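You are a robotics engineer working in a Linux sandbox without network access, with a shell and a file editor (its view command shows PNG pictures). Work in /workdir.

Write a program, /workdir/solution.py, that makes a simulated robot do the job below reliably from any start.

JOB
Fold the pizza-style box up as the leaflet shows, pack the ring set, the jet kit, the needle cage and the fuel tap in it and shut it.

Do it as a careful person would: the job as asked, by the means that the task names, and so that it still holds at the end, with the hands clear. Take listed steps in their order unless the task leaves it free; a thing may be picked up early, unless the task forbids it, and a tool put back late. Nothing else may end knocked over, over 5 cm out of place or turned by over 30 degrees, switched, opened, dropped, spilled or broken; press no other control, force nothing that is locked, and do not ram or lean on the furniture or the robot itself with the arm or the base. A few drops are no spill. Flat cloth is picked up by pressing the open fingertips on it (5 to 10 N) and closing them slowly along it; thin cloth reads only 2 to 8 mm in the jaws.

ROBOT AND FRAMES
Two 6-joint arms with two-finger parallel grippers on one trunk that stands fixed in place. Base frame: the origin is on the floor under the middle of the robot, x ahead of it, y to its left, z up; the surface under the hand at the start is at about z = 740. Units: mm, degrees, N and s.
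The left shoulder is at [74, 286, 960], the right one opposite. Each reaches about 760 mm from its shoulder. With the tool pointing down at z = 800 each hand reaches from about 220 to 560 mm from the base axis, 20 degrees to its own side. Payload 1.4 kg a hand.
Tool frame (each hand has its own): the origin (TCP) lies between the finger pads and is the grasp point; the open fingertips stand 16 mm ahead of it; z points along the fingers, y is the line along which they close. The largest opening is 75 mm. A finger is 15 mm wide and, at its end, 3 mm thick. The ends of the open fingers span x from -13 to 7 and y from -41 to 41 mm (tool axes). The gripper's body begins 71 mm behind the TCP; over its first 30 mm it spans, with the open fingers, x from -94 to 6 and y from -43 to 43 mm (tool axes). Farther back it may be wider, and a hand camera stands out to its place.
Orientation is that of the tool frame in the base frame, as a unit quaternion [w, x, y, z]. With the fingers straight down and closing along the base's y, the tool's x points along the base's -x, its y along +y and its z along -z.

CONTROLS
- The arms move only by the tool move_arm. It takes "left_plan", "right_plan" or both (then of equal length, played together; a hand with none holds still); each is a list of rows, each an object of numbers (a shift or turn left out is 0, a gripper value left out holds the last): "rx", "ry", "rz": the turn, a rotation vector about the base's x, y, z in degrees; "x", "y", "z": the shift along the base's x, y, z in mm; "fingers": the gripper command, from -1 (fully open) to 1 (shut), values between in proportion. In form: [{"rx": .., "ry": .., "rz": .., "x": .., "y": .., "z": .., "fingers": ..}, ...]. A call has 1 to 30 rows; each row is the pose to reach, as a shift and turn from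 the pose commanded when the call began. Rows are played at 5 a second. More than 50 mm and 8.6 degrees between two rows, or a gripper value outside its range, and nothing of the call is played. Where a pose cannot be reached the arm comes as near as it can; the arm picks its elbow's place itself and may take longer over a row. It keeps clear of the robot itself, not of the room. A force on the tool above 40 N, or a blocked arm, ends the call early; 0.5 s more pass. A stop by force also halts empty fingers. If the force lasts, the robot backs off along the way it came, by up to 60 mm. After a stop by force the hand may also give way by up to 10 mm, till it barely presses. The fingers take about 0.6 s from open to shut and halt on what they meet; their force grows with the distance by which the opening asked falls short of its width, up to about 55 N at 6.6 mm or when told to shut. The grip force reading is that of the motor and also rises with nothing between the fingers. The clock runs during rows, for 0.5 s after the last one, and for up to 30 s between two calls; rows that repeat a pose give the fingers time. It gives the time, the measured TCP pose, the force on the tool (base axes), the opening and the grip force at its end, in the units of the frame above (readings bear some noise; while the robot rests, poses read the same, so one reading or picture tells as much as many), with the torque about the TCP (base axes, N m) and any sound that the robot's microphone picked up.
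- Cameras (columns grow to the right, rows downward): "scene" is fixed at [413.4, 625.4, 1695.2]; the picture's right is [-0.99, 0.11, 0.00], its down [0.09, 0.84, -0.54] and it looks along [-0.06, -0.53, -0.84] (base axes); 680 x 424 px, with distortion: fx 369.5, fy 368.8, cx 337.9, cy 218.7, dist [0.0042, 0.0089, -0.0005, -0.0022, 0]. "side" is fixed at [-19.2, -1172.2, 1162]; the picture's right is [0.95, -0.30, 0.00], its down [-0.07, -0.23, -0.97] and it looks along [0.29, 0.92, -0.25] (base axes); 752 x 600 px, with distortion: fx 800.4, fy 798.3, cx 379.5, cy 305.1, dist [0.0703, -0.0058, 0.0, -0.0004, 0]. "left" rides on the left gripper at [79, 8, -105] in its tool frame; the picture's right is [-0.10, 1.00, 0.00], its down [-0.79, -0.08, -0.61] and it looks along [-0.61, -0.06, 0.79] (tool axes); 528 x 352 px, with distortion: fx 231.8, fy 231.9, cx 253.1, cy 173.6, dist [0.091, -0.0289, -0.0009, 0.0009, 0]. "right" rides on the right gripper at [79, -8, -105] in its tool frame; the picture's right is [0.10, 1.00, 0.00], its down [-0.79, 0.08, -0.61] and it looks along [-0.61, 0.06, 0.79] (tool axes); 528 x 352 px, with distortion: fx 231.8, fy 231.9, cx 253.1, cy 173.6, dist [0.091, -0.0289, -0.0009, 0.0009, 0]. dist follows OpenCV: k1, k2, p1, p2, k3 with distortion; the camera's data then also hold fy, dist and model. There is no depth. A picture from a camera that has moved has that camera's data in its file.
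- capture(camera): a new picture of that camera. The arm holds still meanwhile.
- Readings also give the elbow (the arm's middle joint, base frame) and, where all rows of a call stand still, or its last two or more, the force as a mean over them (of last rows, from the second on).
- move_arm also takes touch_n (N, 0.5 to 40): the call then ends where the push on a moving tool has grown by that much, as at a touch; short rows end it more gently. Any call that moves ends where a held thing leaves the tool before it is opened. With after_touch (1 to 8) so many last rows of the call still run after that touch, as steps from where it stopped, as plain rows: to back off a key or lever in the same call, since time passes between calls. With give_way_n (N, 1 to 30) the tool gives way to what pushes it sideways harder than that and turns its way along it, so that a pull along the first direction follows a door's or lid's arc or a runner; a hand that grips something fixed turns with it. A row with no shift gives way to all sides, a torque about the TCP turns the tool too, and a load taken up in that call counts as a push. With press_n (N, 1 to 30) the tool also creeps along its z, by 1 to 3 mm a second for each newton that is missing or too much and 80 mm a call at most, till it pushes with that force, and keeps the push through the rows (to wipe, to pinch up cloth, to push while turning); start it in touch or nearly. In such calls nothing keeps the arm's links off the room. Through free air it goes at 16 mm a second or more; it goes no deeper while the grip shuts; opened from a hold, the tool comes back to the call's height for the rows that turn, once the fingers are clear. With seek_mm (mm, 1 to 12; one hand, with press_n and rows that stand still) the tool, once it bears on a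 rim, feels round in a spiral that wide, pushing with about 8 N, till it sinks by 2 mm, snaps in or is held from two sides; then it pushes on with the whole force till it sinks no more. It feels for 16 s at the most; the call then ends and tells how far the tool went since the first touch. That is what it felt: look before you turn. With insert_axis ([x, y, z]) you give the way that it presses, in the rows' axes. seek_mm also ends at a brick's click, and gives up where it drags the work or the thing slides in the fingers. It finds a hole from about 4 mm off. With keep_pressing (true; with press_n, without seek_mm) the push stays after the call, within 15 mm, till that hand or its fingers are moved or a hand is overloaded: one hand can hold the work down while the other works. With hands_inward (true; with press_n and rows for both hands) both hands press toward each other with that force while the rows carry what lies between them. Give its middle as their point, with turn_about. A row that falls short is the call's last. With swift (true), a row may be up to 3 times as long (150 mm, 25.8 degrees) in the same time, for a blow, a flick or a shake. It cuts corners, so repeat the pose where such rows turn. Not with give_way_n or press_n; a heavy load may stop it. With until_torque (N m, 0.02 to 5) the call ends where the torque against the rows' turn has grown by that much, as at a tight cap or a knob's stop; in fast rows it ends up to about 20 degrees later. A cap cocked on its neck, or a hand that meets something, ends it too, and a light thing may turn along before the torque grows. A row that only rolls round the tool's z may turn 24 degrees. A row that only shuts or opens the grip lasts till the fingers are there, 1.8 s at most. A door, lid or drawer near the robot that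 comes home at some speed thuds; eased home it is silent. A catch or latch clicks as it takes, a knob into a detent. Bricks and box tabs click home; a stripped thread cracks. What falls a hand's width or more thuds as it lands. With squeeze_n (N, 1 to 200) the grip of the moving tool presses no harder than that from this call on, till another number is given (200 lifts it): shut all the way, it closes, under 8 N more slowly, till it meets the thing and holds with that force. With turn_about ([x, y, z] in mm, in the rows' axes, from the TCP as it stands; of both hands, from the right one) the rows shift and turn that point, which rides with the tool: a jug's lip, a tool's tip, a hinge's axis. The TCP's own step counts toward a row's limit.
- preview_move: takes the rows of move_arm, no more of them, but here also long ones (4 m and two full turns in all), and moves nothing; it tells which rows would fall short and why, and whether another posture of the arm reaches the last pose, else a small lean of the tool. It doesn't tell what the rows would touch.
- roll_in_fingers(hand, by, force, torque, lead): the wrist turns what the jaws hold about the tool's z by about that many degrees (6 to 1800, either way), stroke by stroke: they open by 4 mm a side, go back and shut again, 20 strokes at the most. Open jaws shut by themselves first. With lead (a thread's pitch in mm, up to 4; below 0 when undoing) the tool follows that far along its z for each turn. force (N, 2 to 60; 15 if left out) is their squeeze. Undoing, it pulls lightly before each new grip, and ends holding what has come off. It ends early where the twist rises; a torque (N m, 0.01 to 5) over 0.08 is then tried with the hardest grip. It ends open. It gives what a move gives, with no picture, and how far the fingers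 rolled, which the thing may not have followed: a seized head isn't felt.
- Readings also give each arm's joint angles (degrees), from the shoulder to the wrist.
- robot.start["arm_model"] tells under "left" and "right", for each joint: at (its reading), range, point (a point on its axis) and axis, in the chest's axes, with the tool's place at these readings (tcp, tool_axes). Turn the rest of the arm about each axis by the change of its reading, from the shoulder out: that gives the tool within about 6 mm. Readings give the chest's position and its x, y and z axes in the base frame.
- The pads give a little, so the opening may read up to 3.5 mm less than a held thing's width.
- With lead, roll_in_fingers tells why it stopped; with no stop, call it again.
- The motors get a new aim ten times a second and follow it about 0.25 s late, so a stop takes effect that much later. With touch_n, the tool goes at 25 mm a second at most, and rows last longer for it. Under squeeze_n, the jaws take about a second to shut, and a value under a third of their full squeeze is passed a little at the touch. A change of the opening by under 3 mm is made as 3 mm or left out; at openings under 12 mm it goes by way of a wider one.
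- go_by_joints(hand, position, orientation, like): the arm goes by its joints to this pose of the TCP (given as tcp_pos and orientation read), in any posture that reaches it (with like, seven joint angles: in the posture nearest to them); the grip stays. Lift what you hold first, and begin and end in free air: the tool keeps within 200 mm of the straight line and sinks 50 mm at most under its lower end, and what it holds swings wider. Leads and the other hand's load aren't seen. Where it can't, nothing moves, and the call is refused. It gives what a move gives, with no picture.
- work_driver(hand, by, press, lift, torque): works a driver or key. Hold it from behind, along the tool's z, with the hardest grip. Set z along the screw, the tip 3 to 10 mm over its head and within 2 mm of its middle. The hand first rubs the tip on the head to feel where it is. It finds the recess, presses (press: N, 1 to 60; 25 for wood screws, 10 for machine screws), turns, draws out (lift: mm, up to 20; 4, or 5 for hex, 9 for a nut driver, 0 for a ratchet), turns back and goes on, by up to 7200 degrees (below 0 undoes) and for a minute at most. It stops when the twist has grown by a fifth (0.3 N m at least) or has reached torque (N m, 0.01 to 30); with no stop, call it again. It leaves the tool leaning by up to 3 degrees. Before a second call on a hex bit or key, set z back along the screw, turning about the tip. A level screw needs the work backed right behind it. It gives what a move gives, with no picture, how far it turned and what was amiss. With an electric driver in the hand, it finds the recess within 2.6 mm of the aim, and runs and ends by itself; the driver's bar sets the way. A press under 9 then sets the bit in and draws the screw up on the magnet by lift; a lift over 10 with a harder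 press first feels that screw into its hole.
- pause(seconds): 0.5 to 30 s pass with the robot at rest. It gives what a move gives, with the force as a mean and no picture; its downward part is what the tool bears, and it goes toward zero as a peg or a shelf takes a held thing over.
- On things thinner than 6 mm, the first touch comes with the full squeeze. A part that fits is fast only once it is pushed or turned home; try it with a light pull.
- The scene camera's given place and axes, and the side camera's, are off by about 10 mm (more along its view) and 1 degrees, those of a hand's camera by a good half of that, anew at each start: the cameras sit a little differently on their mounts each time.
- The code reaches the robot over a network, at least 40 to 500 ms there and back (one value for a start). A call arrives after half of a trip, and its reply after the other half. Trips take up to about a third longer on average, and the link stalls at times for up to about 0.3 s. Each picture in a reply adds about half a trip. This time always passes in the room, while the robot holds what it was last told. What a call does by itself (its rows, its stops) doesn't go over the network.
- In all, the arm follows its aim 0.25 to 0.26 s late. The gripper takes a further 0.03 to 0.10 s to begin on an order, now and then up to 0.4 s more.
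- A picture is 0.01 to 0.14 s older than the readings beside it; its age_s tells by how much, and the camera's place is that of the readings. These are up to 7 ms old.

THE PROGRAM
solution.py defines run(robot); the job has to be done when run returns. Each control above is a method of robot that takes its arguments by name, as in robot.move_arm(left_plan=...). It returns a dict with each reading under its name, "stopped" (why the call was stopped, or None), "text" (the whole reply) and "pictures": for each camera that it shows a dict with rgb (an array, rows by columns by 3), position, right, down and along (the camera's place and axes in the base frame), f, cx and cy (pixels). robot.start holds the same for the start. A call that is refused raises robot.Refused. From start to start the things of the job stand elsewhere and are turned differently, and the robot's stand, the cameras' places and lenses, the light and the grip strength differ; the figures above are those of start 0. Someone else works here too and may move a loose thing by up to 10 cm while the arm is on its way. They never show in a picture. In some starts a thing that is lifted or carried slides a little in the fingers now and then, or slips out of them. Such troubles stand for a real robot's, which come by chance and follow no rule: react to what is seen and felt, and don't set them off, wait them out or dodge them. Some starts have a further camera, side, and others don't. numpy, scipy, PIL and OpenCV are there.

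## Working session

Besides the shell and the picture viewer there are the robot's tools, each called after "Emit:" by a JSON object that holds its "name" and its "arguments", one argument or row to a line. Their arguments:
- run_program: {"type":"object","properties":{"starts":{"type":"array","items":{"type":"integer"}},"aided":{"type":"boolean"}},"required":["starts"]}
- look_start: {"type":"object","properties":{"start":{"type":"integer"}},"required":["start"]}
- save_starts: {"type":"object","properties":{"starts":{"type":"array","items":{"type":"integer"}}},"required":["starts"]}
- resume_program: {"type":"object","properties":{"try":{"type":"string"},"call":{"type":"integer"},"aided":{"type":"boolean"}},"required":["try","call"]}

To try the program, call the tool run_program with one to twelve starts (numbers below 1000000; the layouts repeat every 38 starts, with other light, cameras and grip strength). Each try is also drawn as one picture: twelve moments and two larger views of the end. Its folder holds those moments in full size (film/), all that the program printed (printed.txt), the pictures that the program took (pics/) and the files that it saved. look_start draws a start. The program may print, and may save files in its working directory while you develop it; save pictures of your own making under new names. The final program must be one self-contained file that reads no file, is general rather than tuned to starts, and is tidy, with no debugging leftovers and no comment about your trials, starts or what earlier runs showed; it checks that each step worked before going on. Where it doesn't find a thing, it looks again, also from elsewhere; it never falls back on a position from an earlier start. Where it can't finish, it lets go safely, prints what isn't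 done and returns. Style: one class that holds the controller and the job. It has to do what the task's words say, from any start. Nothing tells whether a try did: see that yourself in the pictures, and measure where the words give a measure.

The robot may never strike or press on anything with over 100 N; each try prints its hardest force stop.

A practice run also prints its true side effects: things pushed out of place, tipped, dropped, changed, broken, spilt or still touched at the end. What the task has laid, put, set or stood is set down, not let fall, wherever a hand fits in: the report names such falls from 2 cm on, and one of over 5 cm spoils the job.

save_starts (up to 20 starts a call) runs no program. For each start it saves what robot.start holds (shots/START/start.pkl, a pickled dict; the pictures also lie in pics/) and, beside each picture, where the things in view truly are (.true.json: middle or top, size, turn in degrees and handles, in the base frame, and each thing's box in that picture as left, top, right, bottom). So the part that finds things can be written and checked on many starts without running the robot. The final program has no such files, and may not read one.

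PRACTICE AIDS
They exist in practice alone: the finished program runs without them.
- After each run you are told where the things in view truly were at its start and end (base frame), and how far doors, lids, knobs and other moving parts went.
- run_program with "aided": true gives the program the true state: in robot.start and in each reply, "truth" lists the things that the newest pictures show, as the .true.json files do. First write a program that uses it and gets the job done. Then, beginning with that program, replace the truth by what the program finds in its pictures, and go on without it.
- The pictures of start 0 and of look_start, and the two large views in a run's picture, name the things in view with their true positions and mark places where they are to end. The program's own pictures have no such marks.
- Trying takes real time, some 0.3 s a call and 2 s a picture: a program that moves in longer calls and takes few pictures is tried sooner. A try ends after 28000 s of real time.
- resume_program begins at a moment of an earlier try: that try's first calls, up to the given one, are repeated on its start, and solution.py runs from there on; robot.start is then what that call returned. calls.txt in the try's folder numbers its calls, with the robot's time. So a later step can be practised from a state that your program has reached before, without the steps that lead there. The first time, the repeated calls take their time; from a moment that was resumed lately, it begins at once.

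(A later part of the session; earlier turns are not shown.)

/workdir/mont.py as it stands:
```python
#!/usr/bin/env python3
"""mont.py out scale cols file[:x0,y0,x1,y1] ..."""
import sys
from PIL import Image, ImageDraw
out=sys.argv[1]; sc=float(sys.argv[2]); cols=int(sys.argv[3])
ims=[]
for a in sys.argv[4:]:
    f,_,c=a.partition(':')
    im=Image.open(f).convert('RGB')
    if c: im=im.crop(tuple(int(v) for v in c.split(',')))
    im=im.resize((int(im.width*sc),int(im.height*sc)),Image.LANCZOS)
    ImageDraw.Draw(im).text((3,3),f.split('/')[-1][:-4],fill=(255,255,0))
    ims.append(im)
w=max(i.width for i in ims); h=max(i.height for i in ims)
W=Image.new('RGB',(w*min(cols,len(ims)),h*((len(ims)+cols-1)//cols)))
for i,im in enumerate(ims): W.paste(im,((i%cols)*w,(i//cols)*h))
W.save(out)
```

```bash
cd /workdir; cat > lib.py <<'EOF'
import numpy as np, cv2, json
from scipy.spatial.transform import Rotation as Rot
np.set_printoptions(precision=1,suppress=True,linewidth=170)
def q2R(q): return Rot.from_quat([q[1],q[2],q[3],q[0]]).as_matrix()
def R2q(R):
    q=Rot.from_matrix(R).as_quat(); return [float(q[3]),float(q[0]),float(q[1]),float(q[2])]
def rot(ax,a): return Rot.from_rotvec(np.asarray(ax,float)/np.linalg.norm(ax)*np.radians(a)).as_matrix()
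def rx(a): return rot([1,0,0],a)
def ry(a): return rot([0,1,0],a)
def rz(a): return rot([0,0,1],a)
def V(*a): return np.array(a,float)
def unit(v): return np.asarray(v,float)/np.linalg.norm(v)
DOWN=np.diag([-1.,1,-1])
SG={'left':1,'right':-1}
LIM=np.array([[-148,173],[-88,118],[2,175],[-88,88],[2,178],[-118,118]],float)
L1,L2,A2,L3,L4,OFF=264.,252.3,13.77,73.7,166.6,44.4
def fk(h,q):
    s=SG[h]
    R=rz(-s*q[0]); p=V(60,300*s,960)+R@V(20,0,0)
    pts=[p]
    p=p+R@ry(q[1])@V(0,0,L1); pts.append(p)
    p=p+R@ry(q[1]+q[2]-A2)@V(0,0,L2); pts.append(p)
    R=R@ry(q[1]+q[2]+q[3]); p=p+R@V(0,0,L3); pts.append(p)
    R=R@rx(s*(90-q[4]))@rz(-s*q[5]); pts.append(p+R@V(0,0,L4-95))
    return p+R@V(OFF,0,L4),R,pts
def ik(h,p,R):
    s=SG[h]
    w=p-R@V(OFF,0,L4)-V(60,300*s,960)
    yaw=np.degrees(np.arctan2(w[1],w[0])); r=np.hypot(w[0],w[1])-20
    M=rz(-yaw)@R
    z=M[:,2]
    lat=np.degrees(np.arcsin(np.clip(-z[1],-1,1))); pit=np.degrees(np.arctan2(z[0],z[2]))%360
    N=(ry(pit)@rx(lat)).T@M
    roll=np.degrees(np.arctan2(N[1,0],N[0,0]))
    a=r-L3*np.sin(np.radians(pit)); b=w[2]-L3*np.cos(np.radians(pit)); d=np.hypot(a,b)
    c=(d*d-L1*L1-L2*L2)/(2*L1*L2)
    short=max(0,d-(L1+L2))
    e=np.degrees(np.arccos(np.clip(c,-1,1)))
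    q2=np.degrees(np.arctan2(a,b)-np.arctan2(L2*np.sin(np.radians(e)),L1+L2*np.cos(np.radians(e))))
    q3=e+A2
    q=V(-s*yaw,q2,q3,pit-q2-q3,90-s*lat,-s*roll)
    m=min((q-LIM[:,0]).min(),(LIM[:,1]-q).min(),e-10)
    if short>0: m=-10-short
    return q,m
def K(p): return np.array([[p['f'],0,p['cx']],[0,p.get('fy',p['f']),p['cy']],[0,0,1]])
def camR(p):
    M=np.array([p['right'],p['down'],p['along']],float).T
    u,_,v=np.linalg.svd(M); return u@v
def project(p,X,Rc=None,c=None):
    Rc=camR(p) if Rc is None else Rc; c=np.array(p['position']) if c is None else c
    Y=(np.asarray(X,float)-c)@Rc
    z=np.maximum(Y[...,2],1e-3); x=Y[...,0]/z; y=Y[...,1]/z
    k1,k2,p1,p2,k3=p['dist']; r2=np.minimum(x*x+y*y,2.6); g=1+k1*r2+k2*r2*r2
    u=x*g+2*p1*x*y+p2*(r2+2*x*x); v=y*g+p1*(r2+2*y*y)+2*p2*x*y
    return np.stack([u*p['f']+p['cx'],v*p.get('fy',p['f'])+p['cy']],-1)
def rays(p,uv):
    n=cv2.undistortPointsIter(np.asarray(uv,float).reshape(-1,1,2),K(p),np.array(p['dist'],float),None,None,(3,30,1e-6)).reshape(-1,2)
    return np.c_[n,np.ones(len(n))]@camR(p).T
def onplane(p,uv,z):
    d=rays(p,uv); c=np.array(p['position']); return c+d*((z-c[2])/d[:,2:3])
def loadpic(f):
    p=json.load(open(f[:-4]+'.json')); p['rgb']=cv2.imread(f)[...,::-1].copy(); return p
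SHORT={'left side':'LS','right side':'RS','left front ear':'LFE','right front ear':'RFE','left back ear':'LBE','right back ear':'RBE','front wall':'FW','wall top':'WT','inner wall':'IW','back wall':'BW','lid':'LID','left lid wing':'LW','right lid wing':'RW','lid flap':'FL'}
class Dev:
    def __init__(s,robot):
        s.r=robot; s.last=robot.start; s.truth={}; s.take(robot.start)
        s.cmd={h:s.pose(h) for h in SG}
    def take(s,rep):
        if 'left_tcp_pos' in rep: s.last=rep
        s.now={t['name']:t for t in rep.get('truth',[])}; s.truth.update(s.now)
        return rep
    def pose(s,h): return np.array(s.last[h+'_tcp_pos']),q2R(s.last[h+'_orientation'])
    def box(s):
        b=s.truth['pizza-style box']; return np.array([b['centre'][0],b['centre'][1],740.]),rz(b['yaw'])
    def angles(s):
        b=s.truth['pizza-style box']
        return f"box {b['centre']} {b['yaw']} t{b['tilt']} "+' '.join(f"{v}={s.now['pizza-style box '+k]['now']:.0f}" for k,v in SHORT.items() if 'pizza-style box '+k in s.now and abs(s.now['pizza-style box '+k]['now'])>0.5)
    def report(s,tag,hs):
        o,B=s.box(); L=s.last
        msg=f"{tag} t={L['t']}"
        for h in hs:
            p,R=s.pose(h)
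            msg+=f" {h[0]}: p={B.T@(p-o)} e={B.T@(s.cmd[h][0]-p)} F={B.T@V(*L[h+'_force'])} w={L[h+'_width']}"
        extra=[l for l in L['text'].split('\n') if not l.startswith(('t:','left_','right_','chest','left joints allow','right joints allow'))]
        print(msg,'|',s.angles(),L['stopped'] or '',extra or '')
    def rows(s,h,poses,fingers=None):
        p0,R0=s.cmd[h]; out=[]
        for p,R in poses:
            r=dict(zip(('x','y','z','rx','ry','rz'),[float(v) for v in np.r_[p-p0,Rot.from_matrix(R@R0.T).as_rotvec(degrees=True)]]))
            if fingers is not None: r['fingers']=fingers
            out.append(r)
        return out
    def path(s,paths,fingers=None,tag='',**k):
        fingers=fingers or {}
        for h,ps in paths.items():
            m=min(ik(h,p,R)[1] for p,R in ps)
            if m<0: print('  IK!',h,m,ik(h,*ps[-1])[0])
        rep=s.take(s.r.move_arm(**{h+'_plan':s.rows(h,ps,fingers.get(h)) for h,ps in paths.items()},**k))
        for h,ps in paths.items():
            s.cmd[h]=ps[-1]
            if rep['stopped'] or any('out of reach' in x and x.startswith(h) for x in rep): s.cmd[h]=s.pose(h)
            elif 'press_n' in k or 'give_way_n' in k: s.cmd[h]=s.pose(h)
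        s.report(tag,paths)
        return rep
    def line(s,h,p,R=None,step=35,astep=7,n=None):
        p0,R0=s.cmd[h]; R=R0 if R is None else R; p=np.array(p,float)
        rv=Rot.from_matrix(R@R0.T).as_rotvec()
        n=n or int(max(1,np.ceil(np.linalg.norm(p-p0)/step),np.ceil(np.degrees(np.linalg.norm(rv))/astep)))
        return [(p0+(p-p0)*i/n,Rot.from_rotvec(rv*i/n).as_matrix()@R0) for i in range(1,n+1)]
    def go(s,h,p,R=None,f=None,step=35,tag='go',hold=0,**k):
        ps=s.line(h,p,R,step); ps+=[ps[-1]]*hold
        for i in range(0,len(ps),30): rep=s.path({h:ps[i:i+30]},{h:f},tag,**k)
        return rep
    def settle(s,h,p,R,n=3,tol=1.2):
        for i in range(n):
            q,Q=s.pose(h)
            if np.linalg.norm(p-q)<tol: break
            c,C=s.cmd[h]
            s.go(h,c+(p-q)*0.8,R@Q.T@C,tag='  settle')
    def cap(s,c):
        return s.take(s.r.capture(camera=c))['pictures'][c]
EOF
python3 -c "
from lib import *
import pickle
for st in (0,2,9,20):
  d=pickle.load(open(f'shots/{st}/start.pkl','rb'))
  for h in SG:
    q=np.delete(d[h+'_joint angles'],2); p,R,_=fk(h,q)
    print(p-d[h+'_tcp_pos'],Rot.from_matrix(R@q2R(d[h+'_orientation']).T).as_rotvec(degrees=True), ik(h,p,R)[0]-q)
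p,R,_=fk('left',[23.6, 35.5, 52.0, 76.4, 101.1, 36.2]); print(p-[473.8, 126.6, 1002.8],Rot.from_matrix(R@q2R([0.169, -0.122, 0.978, 0.013]).T).as_rotvec(degrees=True))
"
```

```text
[-0.4  0.1 -0.2] [-0.   0.  -0.1] [ 0. -0.  0. -0.  0. -0.]
[-0.5  0.  -0. ] [ 0.  0. -0.] [ 0.  0.  0. -0.  0.  0.]
[-0.4 -0.1  0.1] [-0. -0. -0.] [ 0.  0.  0. -0.  0.  0.]
[-0.3 -0.3  0.2] [-0.2 -0.1  0.1] [ 0. -0.  0. -0.  0. -0.]
[-0.7  0.2 -0.3] [0.  0.1 0. ] [ 0. -0.  0. -0.  0.  0.]
[-0.5  0.2  0.3] [-0.   0.1  0. ] [ 0. -0.  0. -0.  0.  0.]
[-0.1  0.5 -0.3] [ 0.1  0.1 -0. ] [0. 0. 0. 0. 0. 0.]
[-0.4 -0.1  0.1] [-0.1  0.   0.1] [ 0.  0.  0. -0.  0. -0.]
[-0.5 -0.2  0.1] [ 0.1  0.1 -0. ]
```

```bash
cd /workdir; cat > solution.py <<'EOF'
import sys; sys.path.insert(0,'/workdir')
from lib import *
def run(robot):
    d=Dev(robot); o,B=d.box()
    # blank outline
    for Y,X in ((-90,20),(90,20),(270,20)):
        d.go('left',o+B@V(X+40,Y,190),B@ry(10)@DOWN,f=1); d.cap('left')
    # leaflet
    d.go('left',[560,160,1000],ry(-45)@DOWN,f=-1); d.go('left',[620,180,1040],ry(-45)@DOWN,f=-1); d.cap('left')
    d.go('left',[620,20,1040],ry(-45)@DOWN,f=-1); d.cap('left')
    d.go('left',[420,100,1000],DOWN,f=1)
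    d.go('left',[420,60,960],DOWN,f=1)
    H=rz(90)@ry(-80)@DOWN
    d.go('right',[390,-60,895],H,f=1)
    for roll in (0,-45,-90,45,90):
        R=H@rz(roll)
        print(ik('right',V(390,-60,895),R))
        if ik('right',V(390,-60,895),R)[1]<0: continue
        d.go('right',[390,-60,895],R)
        d.go('right',[390,40,895],R); d.cap('left'); d.cap('side')
        print('R',d.pose('right'))
        d.go('right',[390,-60,895],R)
EOF
```

```text
(no output)
```

Emit:
{"name": "run_program", "arguments": {
  "starts": [0],
  "aided": true
}}

```text
start 0: the program ran to its end; ended at 35 s after 34 calls; force stops 0; side effects: none; picture: runs/004_start0/film.png
truly, at the start (base frame, mm): pizza-style box middle [382.0, 156.0, 741.0], turned 14.0 degrees; ring set middle [478.0, -282.0, 749.0], turned 56.0 degrees; pizza-style box inside top [382.0, 158.0, 743.0], turned 14.0 degrees; jet kit middle [285.0, -356.0, 750.0], turned 175.0 degrees; needle cage middle [336.0, -114.0, 750.0], turned -149.0 degrees; fuel tap middle [522.0, -169.0, 750.0], turned 100.0 degrees; pizza-style box left front ear middle [303.0, 15.0, 741.0], turned to -0.0 degrees (shut 90.0, open 0.0); pizza-style box left side middle [274.0, 129.0, 741.0], turned to 0.0 degrees (shut 90.0, open 0.0); pizza-style box front wall middle [410.0, 43.0, 741.0], turned to -0.0 degrees (shut 90.0, open 0.0); pizza-style box wall top middle [417.0, 16.0, 741.0], turned to -0.0 degrees (shut 90.0, open 0.0); pizza-style box inner wall middle [424.0, -10.0, 741.0], turned to 0.0 degrees (shut 90.0, open 0.0); pizza-style box left back ear middle [246.0, 241.0, 741.0], turned to 0.0 degrees (shut 90.0, open 0.0); pizza-style box back wall middle [354.0, 269.0, 741.0], turned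 to -0.0 degrees (shut 90.0, open 0.0); pizza-style box right front ear middle [518.0, 69.0, 741.0], turned to -0.0 degrees (shut 90.0, open 0.0); pizza-style box right side middle [490.0, 183.0, 741.0], turned to 0.0 degrees (shut 90.0, open 0.0); pizza-style box left lid wing middle [228.0, 355.0, 741.0], turned to 0.0 degrees (shut 90.0, open 0.0)
truly, at the end (base frame, mm): pizza-style box middle [382.0, 156.0, 741.0], turned 14.0 degrees; ring set middle [478.0, -282.0, 749.0], turned 56.0 degrees; pizza-style box inside top [382.0, 158.0, 743.0], turned 14.0 degrees; jet kit middle [285.0, -356.0, 750.0], turned 175.0 degrees; needle cage middle [336.0, -114.0, 750.0], turned -149.0 degrees; fuel tap middle [522.0, -169.0, 750.0], turned 100.0 degrees; pizza-style box inner wall middle [424.0, -10.0, 741.0], turned to 0.0 degrees (shut 90.0, open 0.0); pizza-style box wall top middle [417.0, 16.0, 741.0], turned to -0.0 degrees (shut 90.0, open 0.0); pizza-style box front wall middle [410.0, 43.0, 741.0], turned to -0.0 degrees (shut 90.0, open 0.0); pizza-style box left front ear middle [303.0, 15.0, 741.0], turned to -0.0 degrees (shut 90.0, open 0.0); pizza-style box right front ear middle [518.0, 69.0, 741.0], turned to -0.0 degrees (shut 90.0, open 0.0); pizza-style box right side middle [490.0, 183.0, 741.0], turned to 0.0 degrees (shut 90.0, open 0.0); leaflet middle [706.0, 92.0, 873.0], turned -89.0 degrees; pizza-style box left side middle [274.0, 129.0, 741.0], turned to 0.0 degrees (shut 90.0, open 0.0); pizza-style box right back ear middle [461.0, 295.0, 741.0], turned to 0.0 degrees (shut 90.0, open 0.0); pizza-style box back wall middle [354.0, 269.0, 741.0], turned to -0.0 degrees (shut 90.0, open 0.0)
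truly, parts that move: pizza-style box left front ear turns from 90 (shut) to 0 (open) degrees: -0 at the start, -0 to -0 on the way, -0 at the end; pizza-style box left side turns from 90 (shut) to 0 (open) degrees: 0 at the start, 0 to 0 on the way, 0 at the end; pizza-style box front wall turns from 90 (shut) to 0 (open) degrees: -0 at the start, -0 to -0 on the way, -0 at the end; pizza-style box wall top turns from 90 (shut) to 0 (open) degrees: -0 at the start, -0 to -0 on the way, -0 at the end; pizza-style box inner wall turns from 90 (shut) to 0 (open) degrees: 0 at the start, 0 to 0 on the way, 0 at the end; pizza-style box left back ear turns from 90 (shut) to 0 (open) degrees: 0 at the start, 0 to 0 on the way, 0 at the end; pizza-style box back wall turns from 90 (shut) to 0 (open) degrees: -0 at the start, -0 to -0 on the way, -0 at the end; pizza-style box right front ear turns from 90 (shut) to 0 (open) degrees: -0 at the start, -0 to -0 on the way, -0 at the end
y 20.0 mm and 4.0 degrees)']
go t=16.7 r: p=[ -50.6 -213.5  147.5] e=[6.1 2.  7.5] F=[-3.1  0.8  1.5] w=0.0 | box [382.0, 156.0, 741.0] 14.0 t0   
(array([ 14.2,  22.1, 131.9, -28.4,  17.3, -34.4]), np.float64(15.326690082811012))
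go t=17.5 r: p=[ -47.9 -211.5  153.9] e=[ 3.4 -0.   1.1] F=[-4.   0.7  1.5] w=0.0 | box [382.0, 156.0, 741.0] 14.0 t0   
go t=18.6 r: p=[ -29.7 -117.1  155.9] e=[ 9.4  2.6 -0.9] F=[-5.1 -1.5  1.9] w=0.0 | box [382.0, 156.0, 741.0] 14.0 t0   
R (array([381.5,  35.2, 895.9]), array([[ 0. , -1. , -0. ],
       [-0.2, -0. ,  1. ],
       [-1. ,  0. , -0.2]]))
go t=20.0 r: p=[ -32.7 -210.6  154.7] e=[-11.8  -0.9   0.3] F=[ 4.4  0.  -3.5] w=0.0 | box [382.0, 156.0, 741.0] 14.0 t0   
(array([ 15.2,  20.2, 140.7, -37. ,  18.2, -77.5]), np.float64(16.167122581175576))
go t=22.0 r: p=[ -44.  -213.9  147.2] e=[-0.5  2.4  7.8] F=[ 4.8 -0.5 -3.1] w=0.0 | box [382.0, 156.0, 741.0] 14.0 t0   
go t=23.2 r: p=[ -30.  -115.5  155.4] e=[ 9.7  1.  -0.4] F=[-4.5 -1.   4. ] w=0.0 | box [382.0, 156.0, 741.0] 14.0 t0   
R (array([380.8,  36.7, 895.4]), array([[ 0.7, -0.7, -0. ],
       [-0.1, -0.1,  1. ],
       [-0.7, -0.7, -0.2]]))
go t=24.5 r: p=[ -33.  -212.4  156. ] e=[-11.5   0.9  -1. ] F=[ 4.3  1.7 -2.7] w=0.0 | box [382.0, 156.0, 741.0] 14.0 t0   
(array([  14.9,   25.9,  144.7,  -46.1,   17.9, -123.2]), np.float64(-5.150333108431482))
(array([ 12.7,  28.8, 123.9, -24. ,  16.1,   7.4]), np.float64(14.10625776950937))
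go t=27.7 r: p=[ -44.4 -211.1  155.3] e=[-0.1 -0.4 -0.3] F=[-7.   1.3  2.4] w=0.0 | box [382.0, 156.0, 741.0] 14.0 t0   
go t=28.9 r: p=[ -30.7 -117.8  157.2] e=[10.4  3.3 -2.2] F=[-5.  -0.6  2.8] w=0.0 | box [382.0, 156.0, 741.0] 14.0 t0   
R (array([380.7,  34.3, 897.2]), array([[-0.7, -0.7, -0. ],
       [-0.1,  0.1,  1. ],
       [-0.7,  0.7, -0.2]]))
go t=30.2 r: p=[ -33.  -212.1  151.9] e=[-11.5   0.6   3.1] F=[ 4.6  0.2 -2.2] w=0.0 | box [382.0, 156.0, 741.0] 14.0 t0   
(array([ 11.5,  35.8, 120.8, -25.1,  15.2,  49.4]), np.float64(13.168850472457123))
go t=32.2 r: p=[ -46.  -210.   154.7] e=[ 1.5 -1.5  0.3] F=[-5.   1.8  2.3] w=0.0 | box [382.0, 156.0, 741.0] 14.0 t0   
go t=33.4 r: p=[ -27.6 -115.2  158.1] e=[ 7.3  0.8 -3.1] F=[-5.2 -2.3  4.7] w=0.0 | box [382.0, 156.0, 741.0] 14.0 t0   
R (array([383.1,  37.5, 898.1]), array([[-1. , -0. , -0. ],
       [-0. ,  0.2,  1. ],
       [-0. ,  1. , -0.2]]))
go t=34.8 r: p=[ -33.9 -210.3  151.2] e=[-10.6  -1.2   3.8] F=[ 5.9  0.7 -2.9] w=0.0 | box [382.0, 156.0, 741.0] 14.0 t0
```

```bash
cd /workdir; P=runs/004_start0/pics; ls $P/*.png | tr '\n' ' '; grep -n "IK\|reach" runs/004_start0/printed.txt | cut -c1-250; L=($(ls $P/*_left.png)); python3 mont.py v/m.png 1.25 3 ${L[@]:1:9}
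```

```text
runs/004_start0/pics/000_left.png runs/004_start0/pics/000_right.png runs/004_start0/pics/000_scene.png runs/004_start0/pics/000_side.png runs/004_start0/pics/002_left.png runs/004_start0/pics/004_left.png runs/004_start0/pics/007_left.png runs/004_start0/pics/010_left.png runs/004_start0/pics/012_left.png runs/004_start0/pics/020_left.png runs/004_start0/pics/021_side.png runs/004_start0/pics/026_left.png runs/004_start0/pics/027_side.png runs/004_start0/pics/032_left.png runs/004_start0/pics/033_side.png runs/004_start0/pics/038_left.png runs/004_start0/pics/039_side.png 1:  IK! left -34.82420361720756 [ 22.9  68.4  13.8 105.9  84.   36.4]
2:go t=1.4 l: p=[ -8.8 -82.3 208. ] e=[0. 0. 0.] F=[-7.7  6.3 -3.9] w=0.0 | box [382.0, 156.0, 741.0] 14.0 t0   ['left hand out of reach, approached as far as the arm can: row 4 (row 4: joint 4 at its end (1 is at the shoulder); short by 6.0 mm and 1
7:  IK! left -53.76066197915634 [ 30.6  59.4  13.8  66.1 111.1  22.7]
8:go t=9.9 l: p=[225.2 -64.8 308.7] e=[0. 0. 0.] F=[-5.3  3.5 -3.4] w=74.5 | box [382.0, 156.0, 741.0] 14.0 t0   ["left hand out of reach, approached as far as the arm can: row 2 (row 2: the arm can't take that pose from this posture; short by 32.0 m
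9:  IK! left -16.043928769405 [ 26.3  52.   24.  104.   90.   26.3]
10:go t=11.3 l: p=[189.2 -60.5 282. ] e=[0. 0. 0.] F=[ 2.1 -0.1  0. ] w=0.0 | box [382.0, 156.0, 741.0] 14.0 t0   ["left hand out of reach, approached as far as the arm can: row 2 (row 2: the arm can't take that pose from this posture; short by 18.0 
11:  IK! left -10.05447483853834 [30.7 53.4 31.2 95.4 90.  30.7]
12:go t=12.8 l: p=[ 91.8 -84.4 242.5] e=[0. 0. 0.] F=[ 4.5 -3.9  1. ] w=0.0 | box [382.0, 156.0, 741.0] 14.0 t0   ['left hand out of reach, approached as far as the arm can: row 4 (row 4: joint 4 at its end (1 is at the shoulder); short by 20.0 mm an
```

View /workdir/v/m.png

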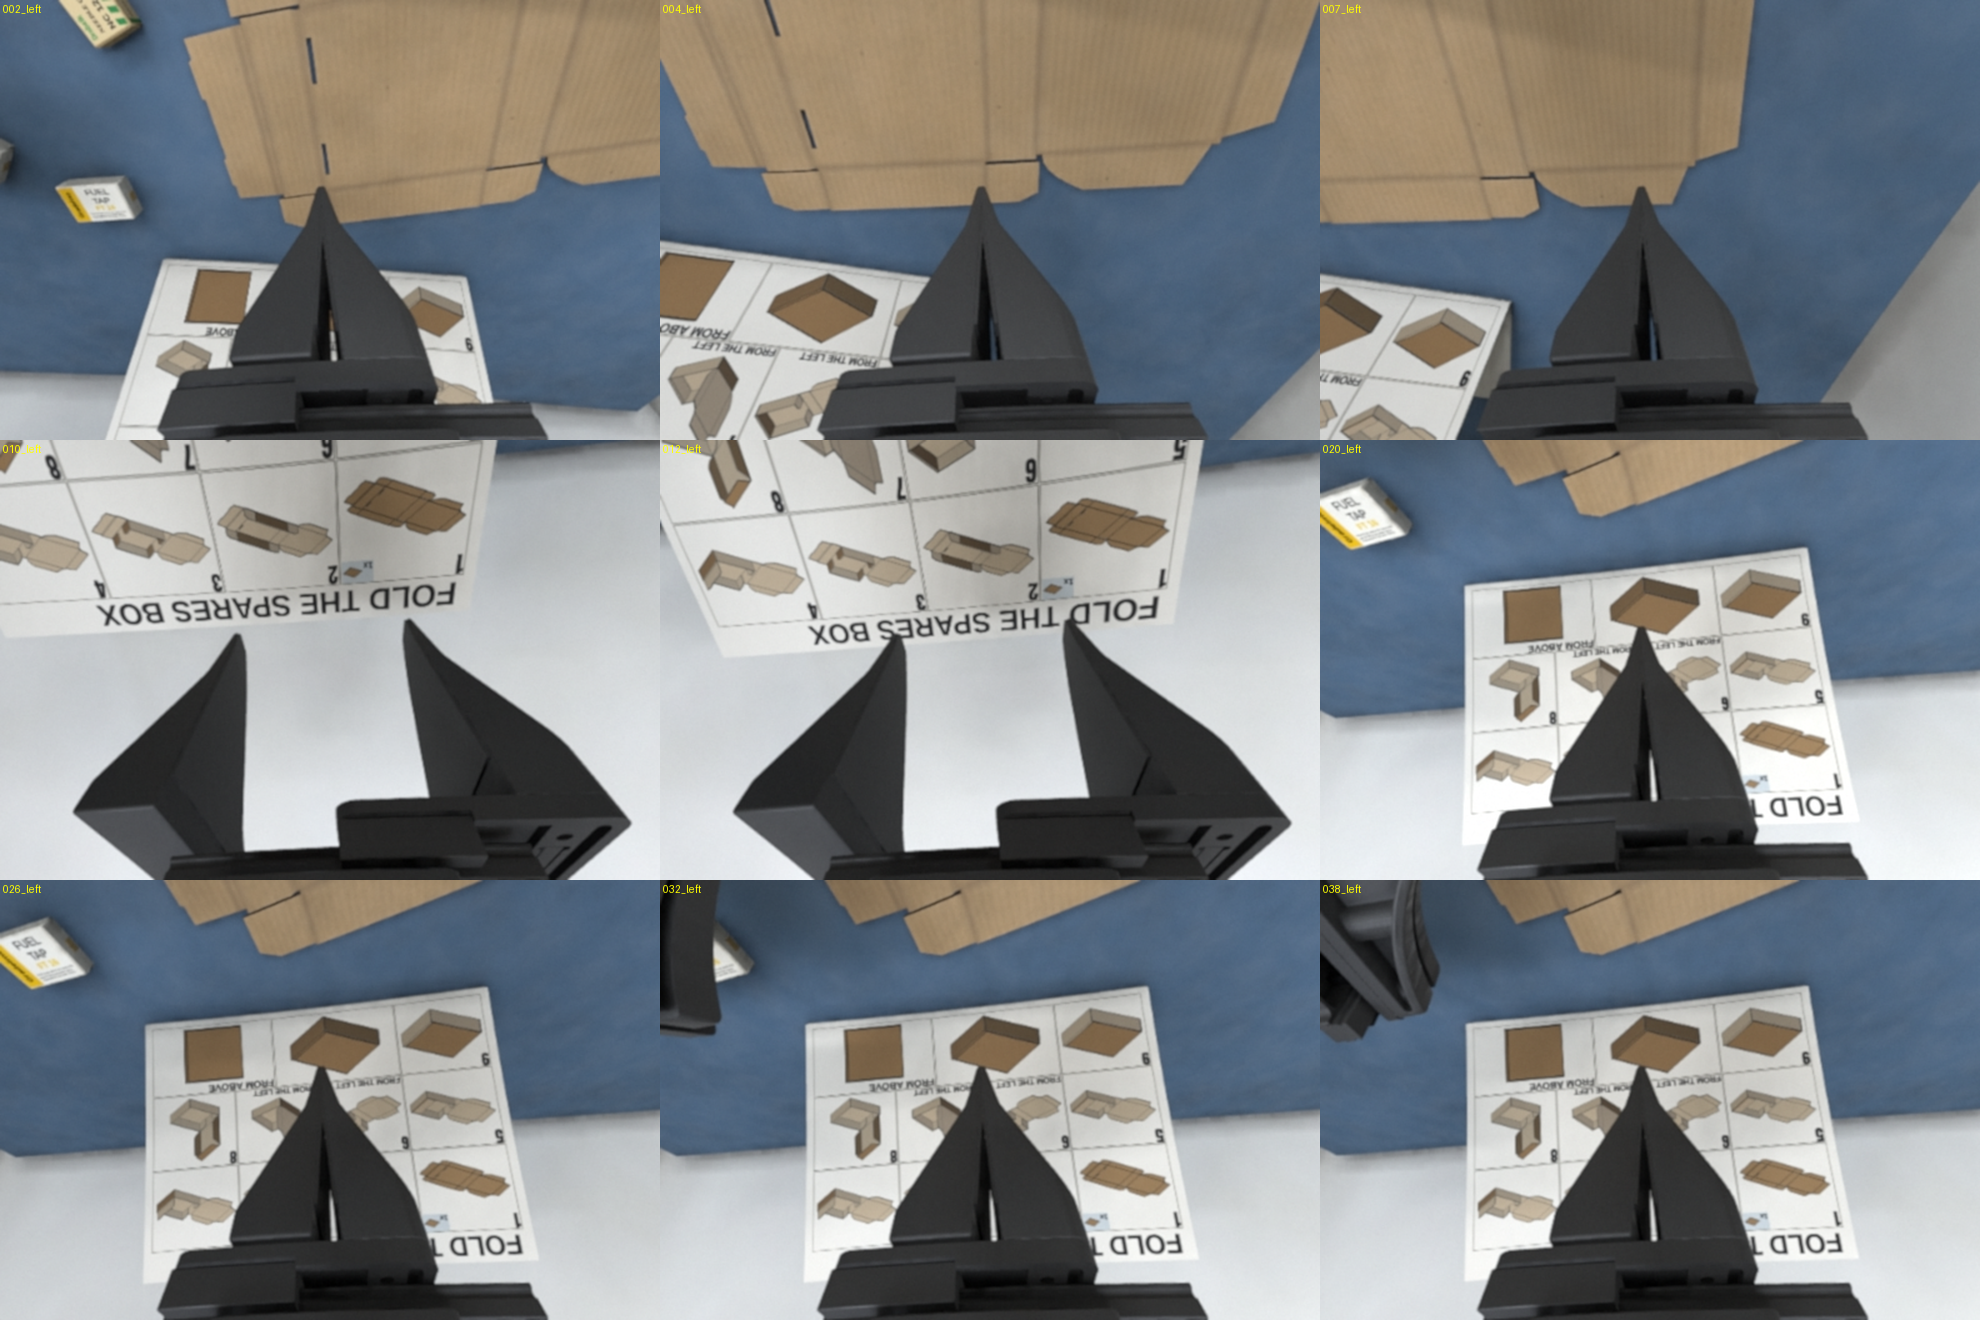

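```bash
cd /workdir; cat > rect0.py <<'EOF'
from lib import *
from scipy.optimize import least_squares
o=V(382,156,740);B=rz(14)
def rect(p,Rc,c,S=3,X0=-150,X1=150,Y0=-210,Y1=370):
    Y,X=np.meshgrid(np.arange(Y0,Y1,1/S),np.arange(X0,X1,1/S))
    P=o+np.stack([X,Y,0*X+3],-1)@B.T
    uv=project(p,P,Rc,c).astype(np.float32)
    return cv2.remap(p['rgb'],uv[...,0],uv[...,1],cv2.INTER_CUBIC)
# fit the pose on the known creases and straight edges
import sys
ims=[]
for f in ('002','004'):
    p=loadpic(f'runs/004_start0/pics/{f}_left.png')
    im=rect(p,camR(p),V(*p['position'])).copy()
    for X in (-86.5,86.5,-136,136): cv2.line(im,(0,int((X+150)*3)),(2000,int((X+150)*3)),(255,0,0),1)
    for Y in (-195.8,-147.4,-140.6,-91.6,91.6,140.5,314,352.5): cv2.line(im,(int((Y+210)*3),0),(int((Y+210)*3),2000),(255,0,0),1)
    ims.append(im)
cv2.imwrite('v/m.png',np.vstack(ims)[...,::-1])
EOF
python3 rect0.py
```

```text
(no output)
```

View /workdir/v/m.png

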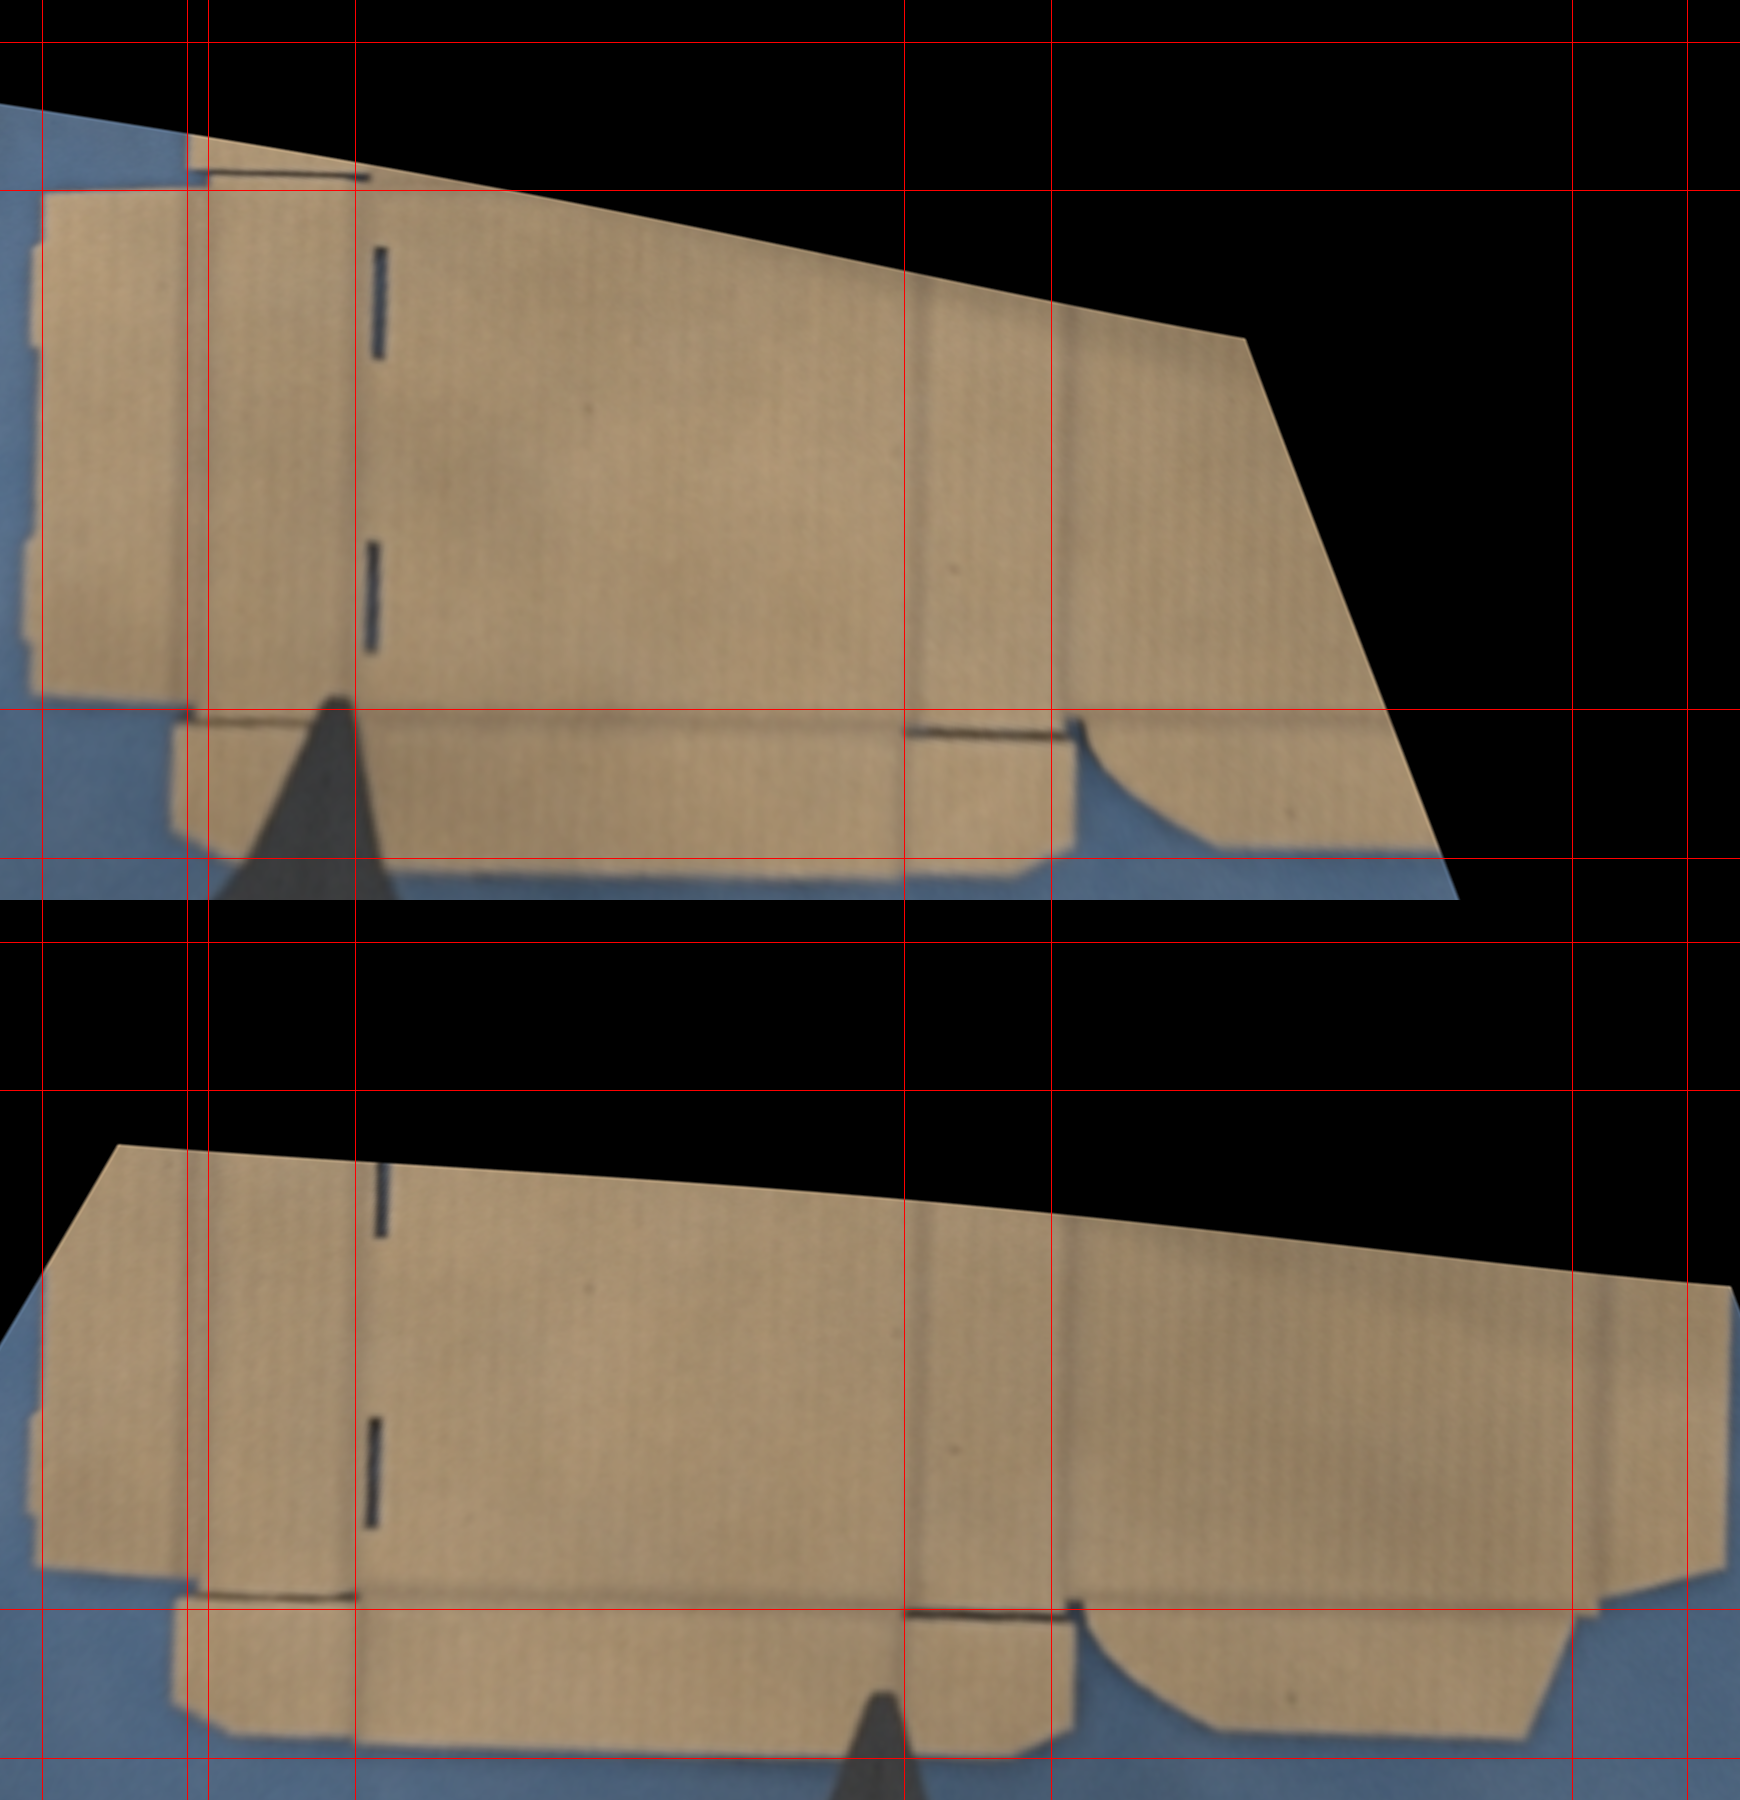

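```bash
cd /workdir; python3 - <<'EOF'
import re
s=open('lib.py').read()
s=s.replace("class Dev:","""def log(*a):
    with open('log.txt','a') as f: print(*a,file=f)
class Dev:""").replace("print(msg,","log(msg,").replace("print('  IK!'","log('  IK!'")
s=s.replace("        s.report(tag,paths)\n","""        s.report(tag,paths)
        with open('joints.txt','a') as f:
            for h,ps in paths.items(): print(json.dumps([h,tag,ik(h,*ps[-1])[0].tolist(),np.delete(rep[h+'_joint angles'],2).tolist(),rep[h+'_force'],rep[h+'_torque']]),file=f)
""")
open('lib.py','w').write(s)
EOF
cat > solution.py <<'EOF'
import sys; sys.path.insert(0,'/workdir')
from lib import *
def run(robot):
    d=Dev(robot); o,B=d.box()
    d.go('left',[400,90,920],DOWN,f=1)
    H=rz(90)@ry(-80)@DOWN
    d.go('right',[375,-60,860],H,f=1)
    for roll in (0,45,90,-45):
        R=H@rz(roll)
        d.go('right',[375,-60,860],R)
        d.go('right',[375,85,860],R); d.settle('right',V(375,85,860),R); p=d.cap('left')
        log('R',json.dumps([d.last['right_tcp_pos'],d.last['right_orientation']]))
        d.go('right',[375,-60,860],R)
    d.go('right',[375,-60,860],H)
    d.go('left',o+B@V(-150,100,120),B@DOWN)
    RH=rz(45)@ry(-30)@DOWN
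    d.go('right',o+B@V(20,-40,60),RH)
    d.go('right',o+B@V(20,-40,10),RH,touch_n=6)
    d.go('right',d.cmd['right'][0]+V(0,0,-12),RH)
    RL=B@ry(-25)@DOWN
    tip=lambda P,R: P-R@V(0,0,16)
    d.go('left',tip(o+B@V(-160,30,40),RL),RL); d.settle('left',tip(o+B@V(-160,30,40),RL),RL); d.cap('left')
    d.go('left',tip(o+B@V(-160,30,-15),RL),RL,touch_n=4); d.cap('left')
    p=d.cmd['left'][0]
    for i in range(1,8):
        d.go('left',p+B@V(6*i,0,-3),tag='slide')
    d.cap('left');d.cap('side')
    p=d.cmd['left'][0]
    for i in range(1,10):
        d.go('left',p+B@V(1.5*i,0,5*i),tag='up')
    d.cap('left');d.cap('side')
EOF
```

```text
(no output)
```

Emit:
{"name": "run_program", "arguments": {
  "starts": [0],
  "aided": true
}}

```text
start 0: the program ran to its end; ended at 63 s after 60 calls; force stops 0; side effects: po box is still touched; picture: runs/005_start0/film.png
truly, at the start (base frame, mm): pizza-style box middle [382.0, 156.0, 741.0], turned 14.0 degrees; ring set middle [478.0, -282.0, 749.0], turned 56.0 degrees; pizza-style box inside top [382.0, 158.0, 743.0], turned 14.0 degrees; jet kit middle [285.0, -356.0, 750.0], turned 175.0 degrees; needle cage middle [336.0, -114.0, 750.0], turned -149.0 degrees; fuel tap middle [522.0, -169.0, 750.0], turned 100.0 degrees; pizza-style box left front ear middle [303.0, 15.0, 741.0], turned to -0.0 degrees (shut 90.0, open 0.0); pizza-style box left side middle [274.0, 129.0, 741.0], turned to 0.0 degrees (shut 90.0, open 0.0); pizza-style box front wall middle [410.0, 43.0, 741.0], turned to -0.0 degrees (shut 90.0, open 0.0); pizza-style box wall top middle [417.0, 16.0, 741.0], turned to -0.0 degrees (shut 90.0, open 0.0); pizza-style box inner wall middle [424.0, -10.0, 741.0],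 turned to 0.0 degrees (shut 90.0, open 0.0); pizza-style box left back ear middle [246.0, 241.0, 741.0], turned to 0.0 degrees (shut 90.0, open 0.0); pizza-style box back wall middle [354.0, 269.0, 741.0], turned to -0.0 degrees (shut 90.0, open 0.0); pizza-style box right front ear middle [518.0, 69.0, 741.0], turned to -0.0 degrees (shut 90.0, open 0.0); pizza-style box right side middle [490.0, 183.0, 741.0], turned to 0.0 degrees (shut 90.0, open 0.0); pizza-style box left lid wing middle [228.0, 355.0, 741.0], turned to 0.0 degrees (shut 90.0, open 0.0)
truly, at the end (base frame, mm): pizza-style box middle [383.0, 157.0, 741.0], turned 14.0 degrees; ring set middle [478.0, -282.0, 749.0], turned 56.0 degrees; pizza-style box inside top [383.0, 159.0, 743.0], turned 14.0 degrees; jet kit middle [285.0, -356.0, 750.0], turned 175.0 degrees; needle cage middle [336.0, -114.0, 750.0], turned -149.0 degrees; fuel tap middle [522.0, -169.0, 750.0], turned 100.0 degrees; pizza-style box front wall middle [412.0, 45.0, 741.0], turned to 0.0 degrees (shut 90.0, open 0.0); pizza-style box right side middle [491.0, 185.0, 741.0], turned to 0.0 degrees (shut 90.0, open 0.0); pizza-style box left side middle [275.0, 130.0, 741.0], turned to 0.0 degrees (shut 90.0, open 0.0); pizza-style box wall top middle [419.0, 18.0, 742.0], turned to -0.0 degrees (shut 90.0, open 0.0); pizza-style box right front ear middle [520.0, 71.0, 742.0], turned to 0.0 degrees (shut 90.0, open 0.0); pizza-style box left back ear middle [247.0, 242.0, 741.0], turned to 0.0 degrees (shut 90.0, open 0.0); pizza-style box inner wall middle [425.0, -9.0, 742.0], turned to -0.0 degrees (shut 90.0, open 0.0); pizza-style box back wall middle [354.0, 270.0, 741.0], turned to 0.0 degrees (shut 90.0, open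 0.0); pizza-style box left front ear middle [305.0, 16.0, 742.0], turned to 0.0 degrees (shut 90.0, open 0.0); pizza-style box right back ear middle [462.0, 297.0, 742.0], turned to 0.0 degrees (shut 90.0, open 0.0)
truly, parts that move: pizza-style box left front ear turns from 90 (shut) to 0 (open) degrees: -0 at the start, -0 to -0 on the way, 0 at the end; pizza-style box left side turns from 90 (shut) to 0 (open) degrees: 0 at the start, 0 to 0 on the way, 0 at the end; pizza-style box front wall turns from 90 (shut) to 0 (open) degrees: -0 at the start, -0 to -0 on the way, 0 at the end; pizza-style box wall top turns from 90 (shut) to 0 (open) degrees: -0 at the start, -0 to -0 on the way, -0 at the end; pizza-style box inner wall turns from 90 (shut) to 0 (open) degrees: 0 at the start, 0 to 0 on the way, -0 at the end; pizza-style box left back ear turns from 90 (shut) to 0 (open) degrees: 0 at the start, 0 to 0 on the way, 0 at the end; pizza-style box back wall turns from 90 (shut) to 0 (open) degrees: -0 at the start, -0 to -0 on the way, 0 at the end; pizza-style box right front ear turns from 90 (shut) to 0 (open) degrees: -0 at the start, -0 to -0 on the way, 0 at the end
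```

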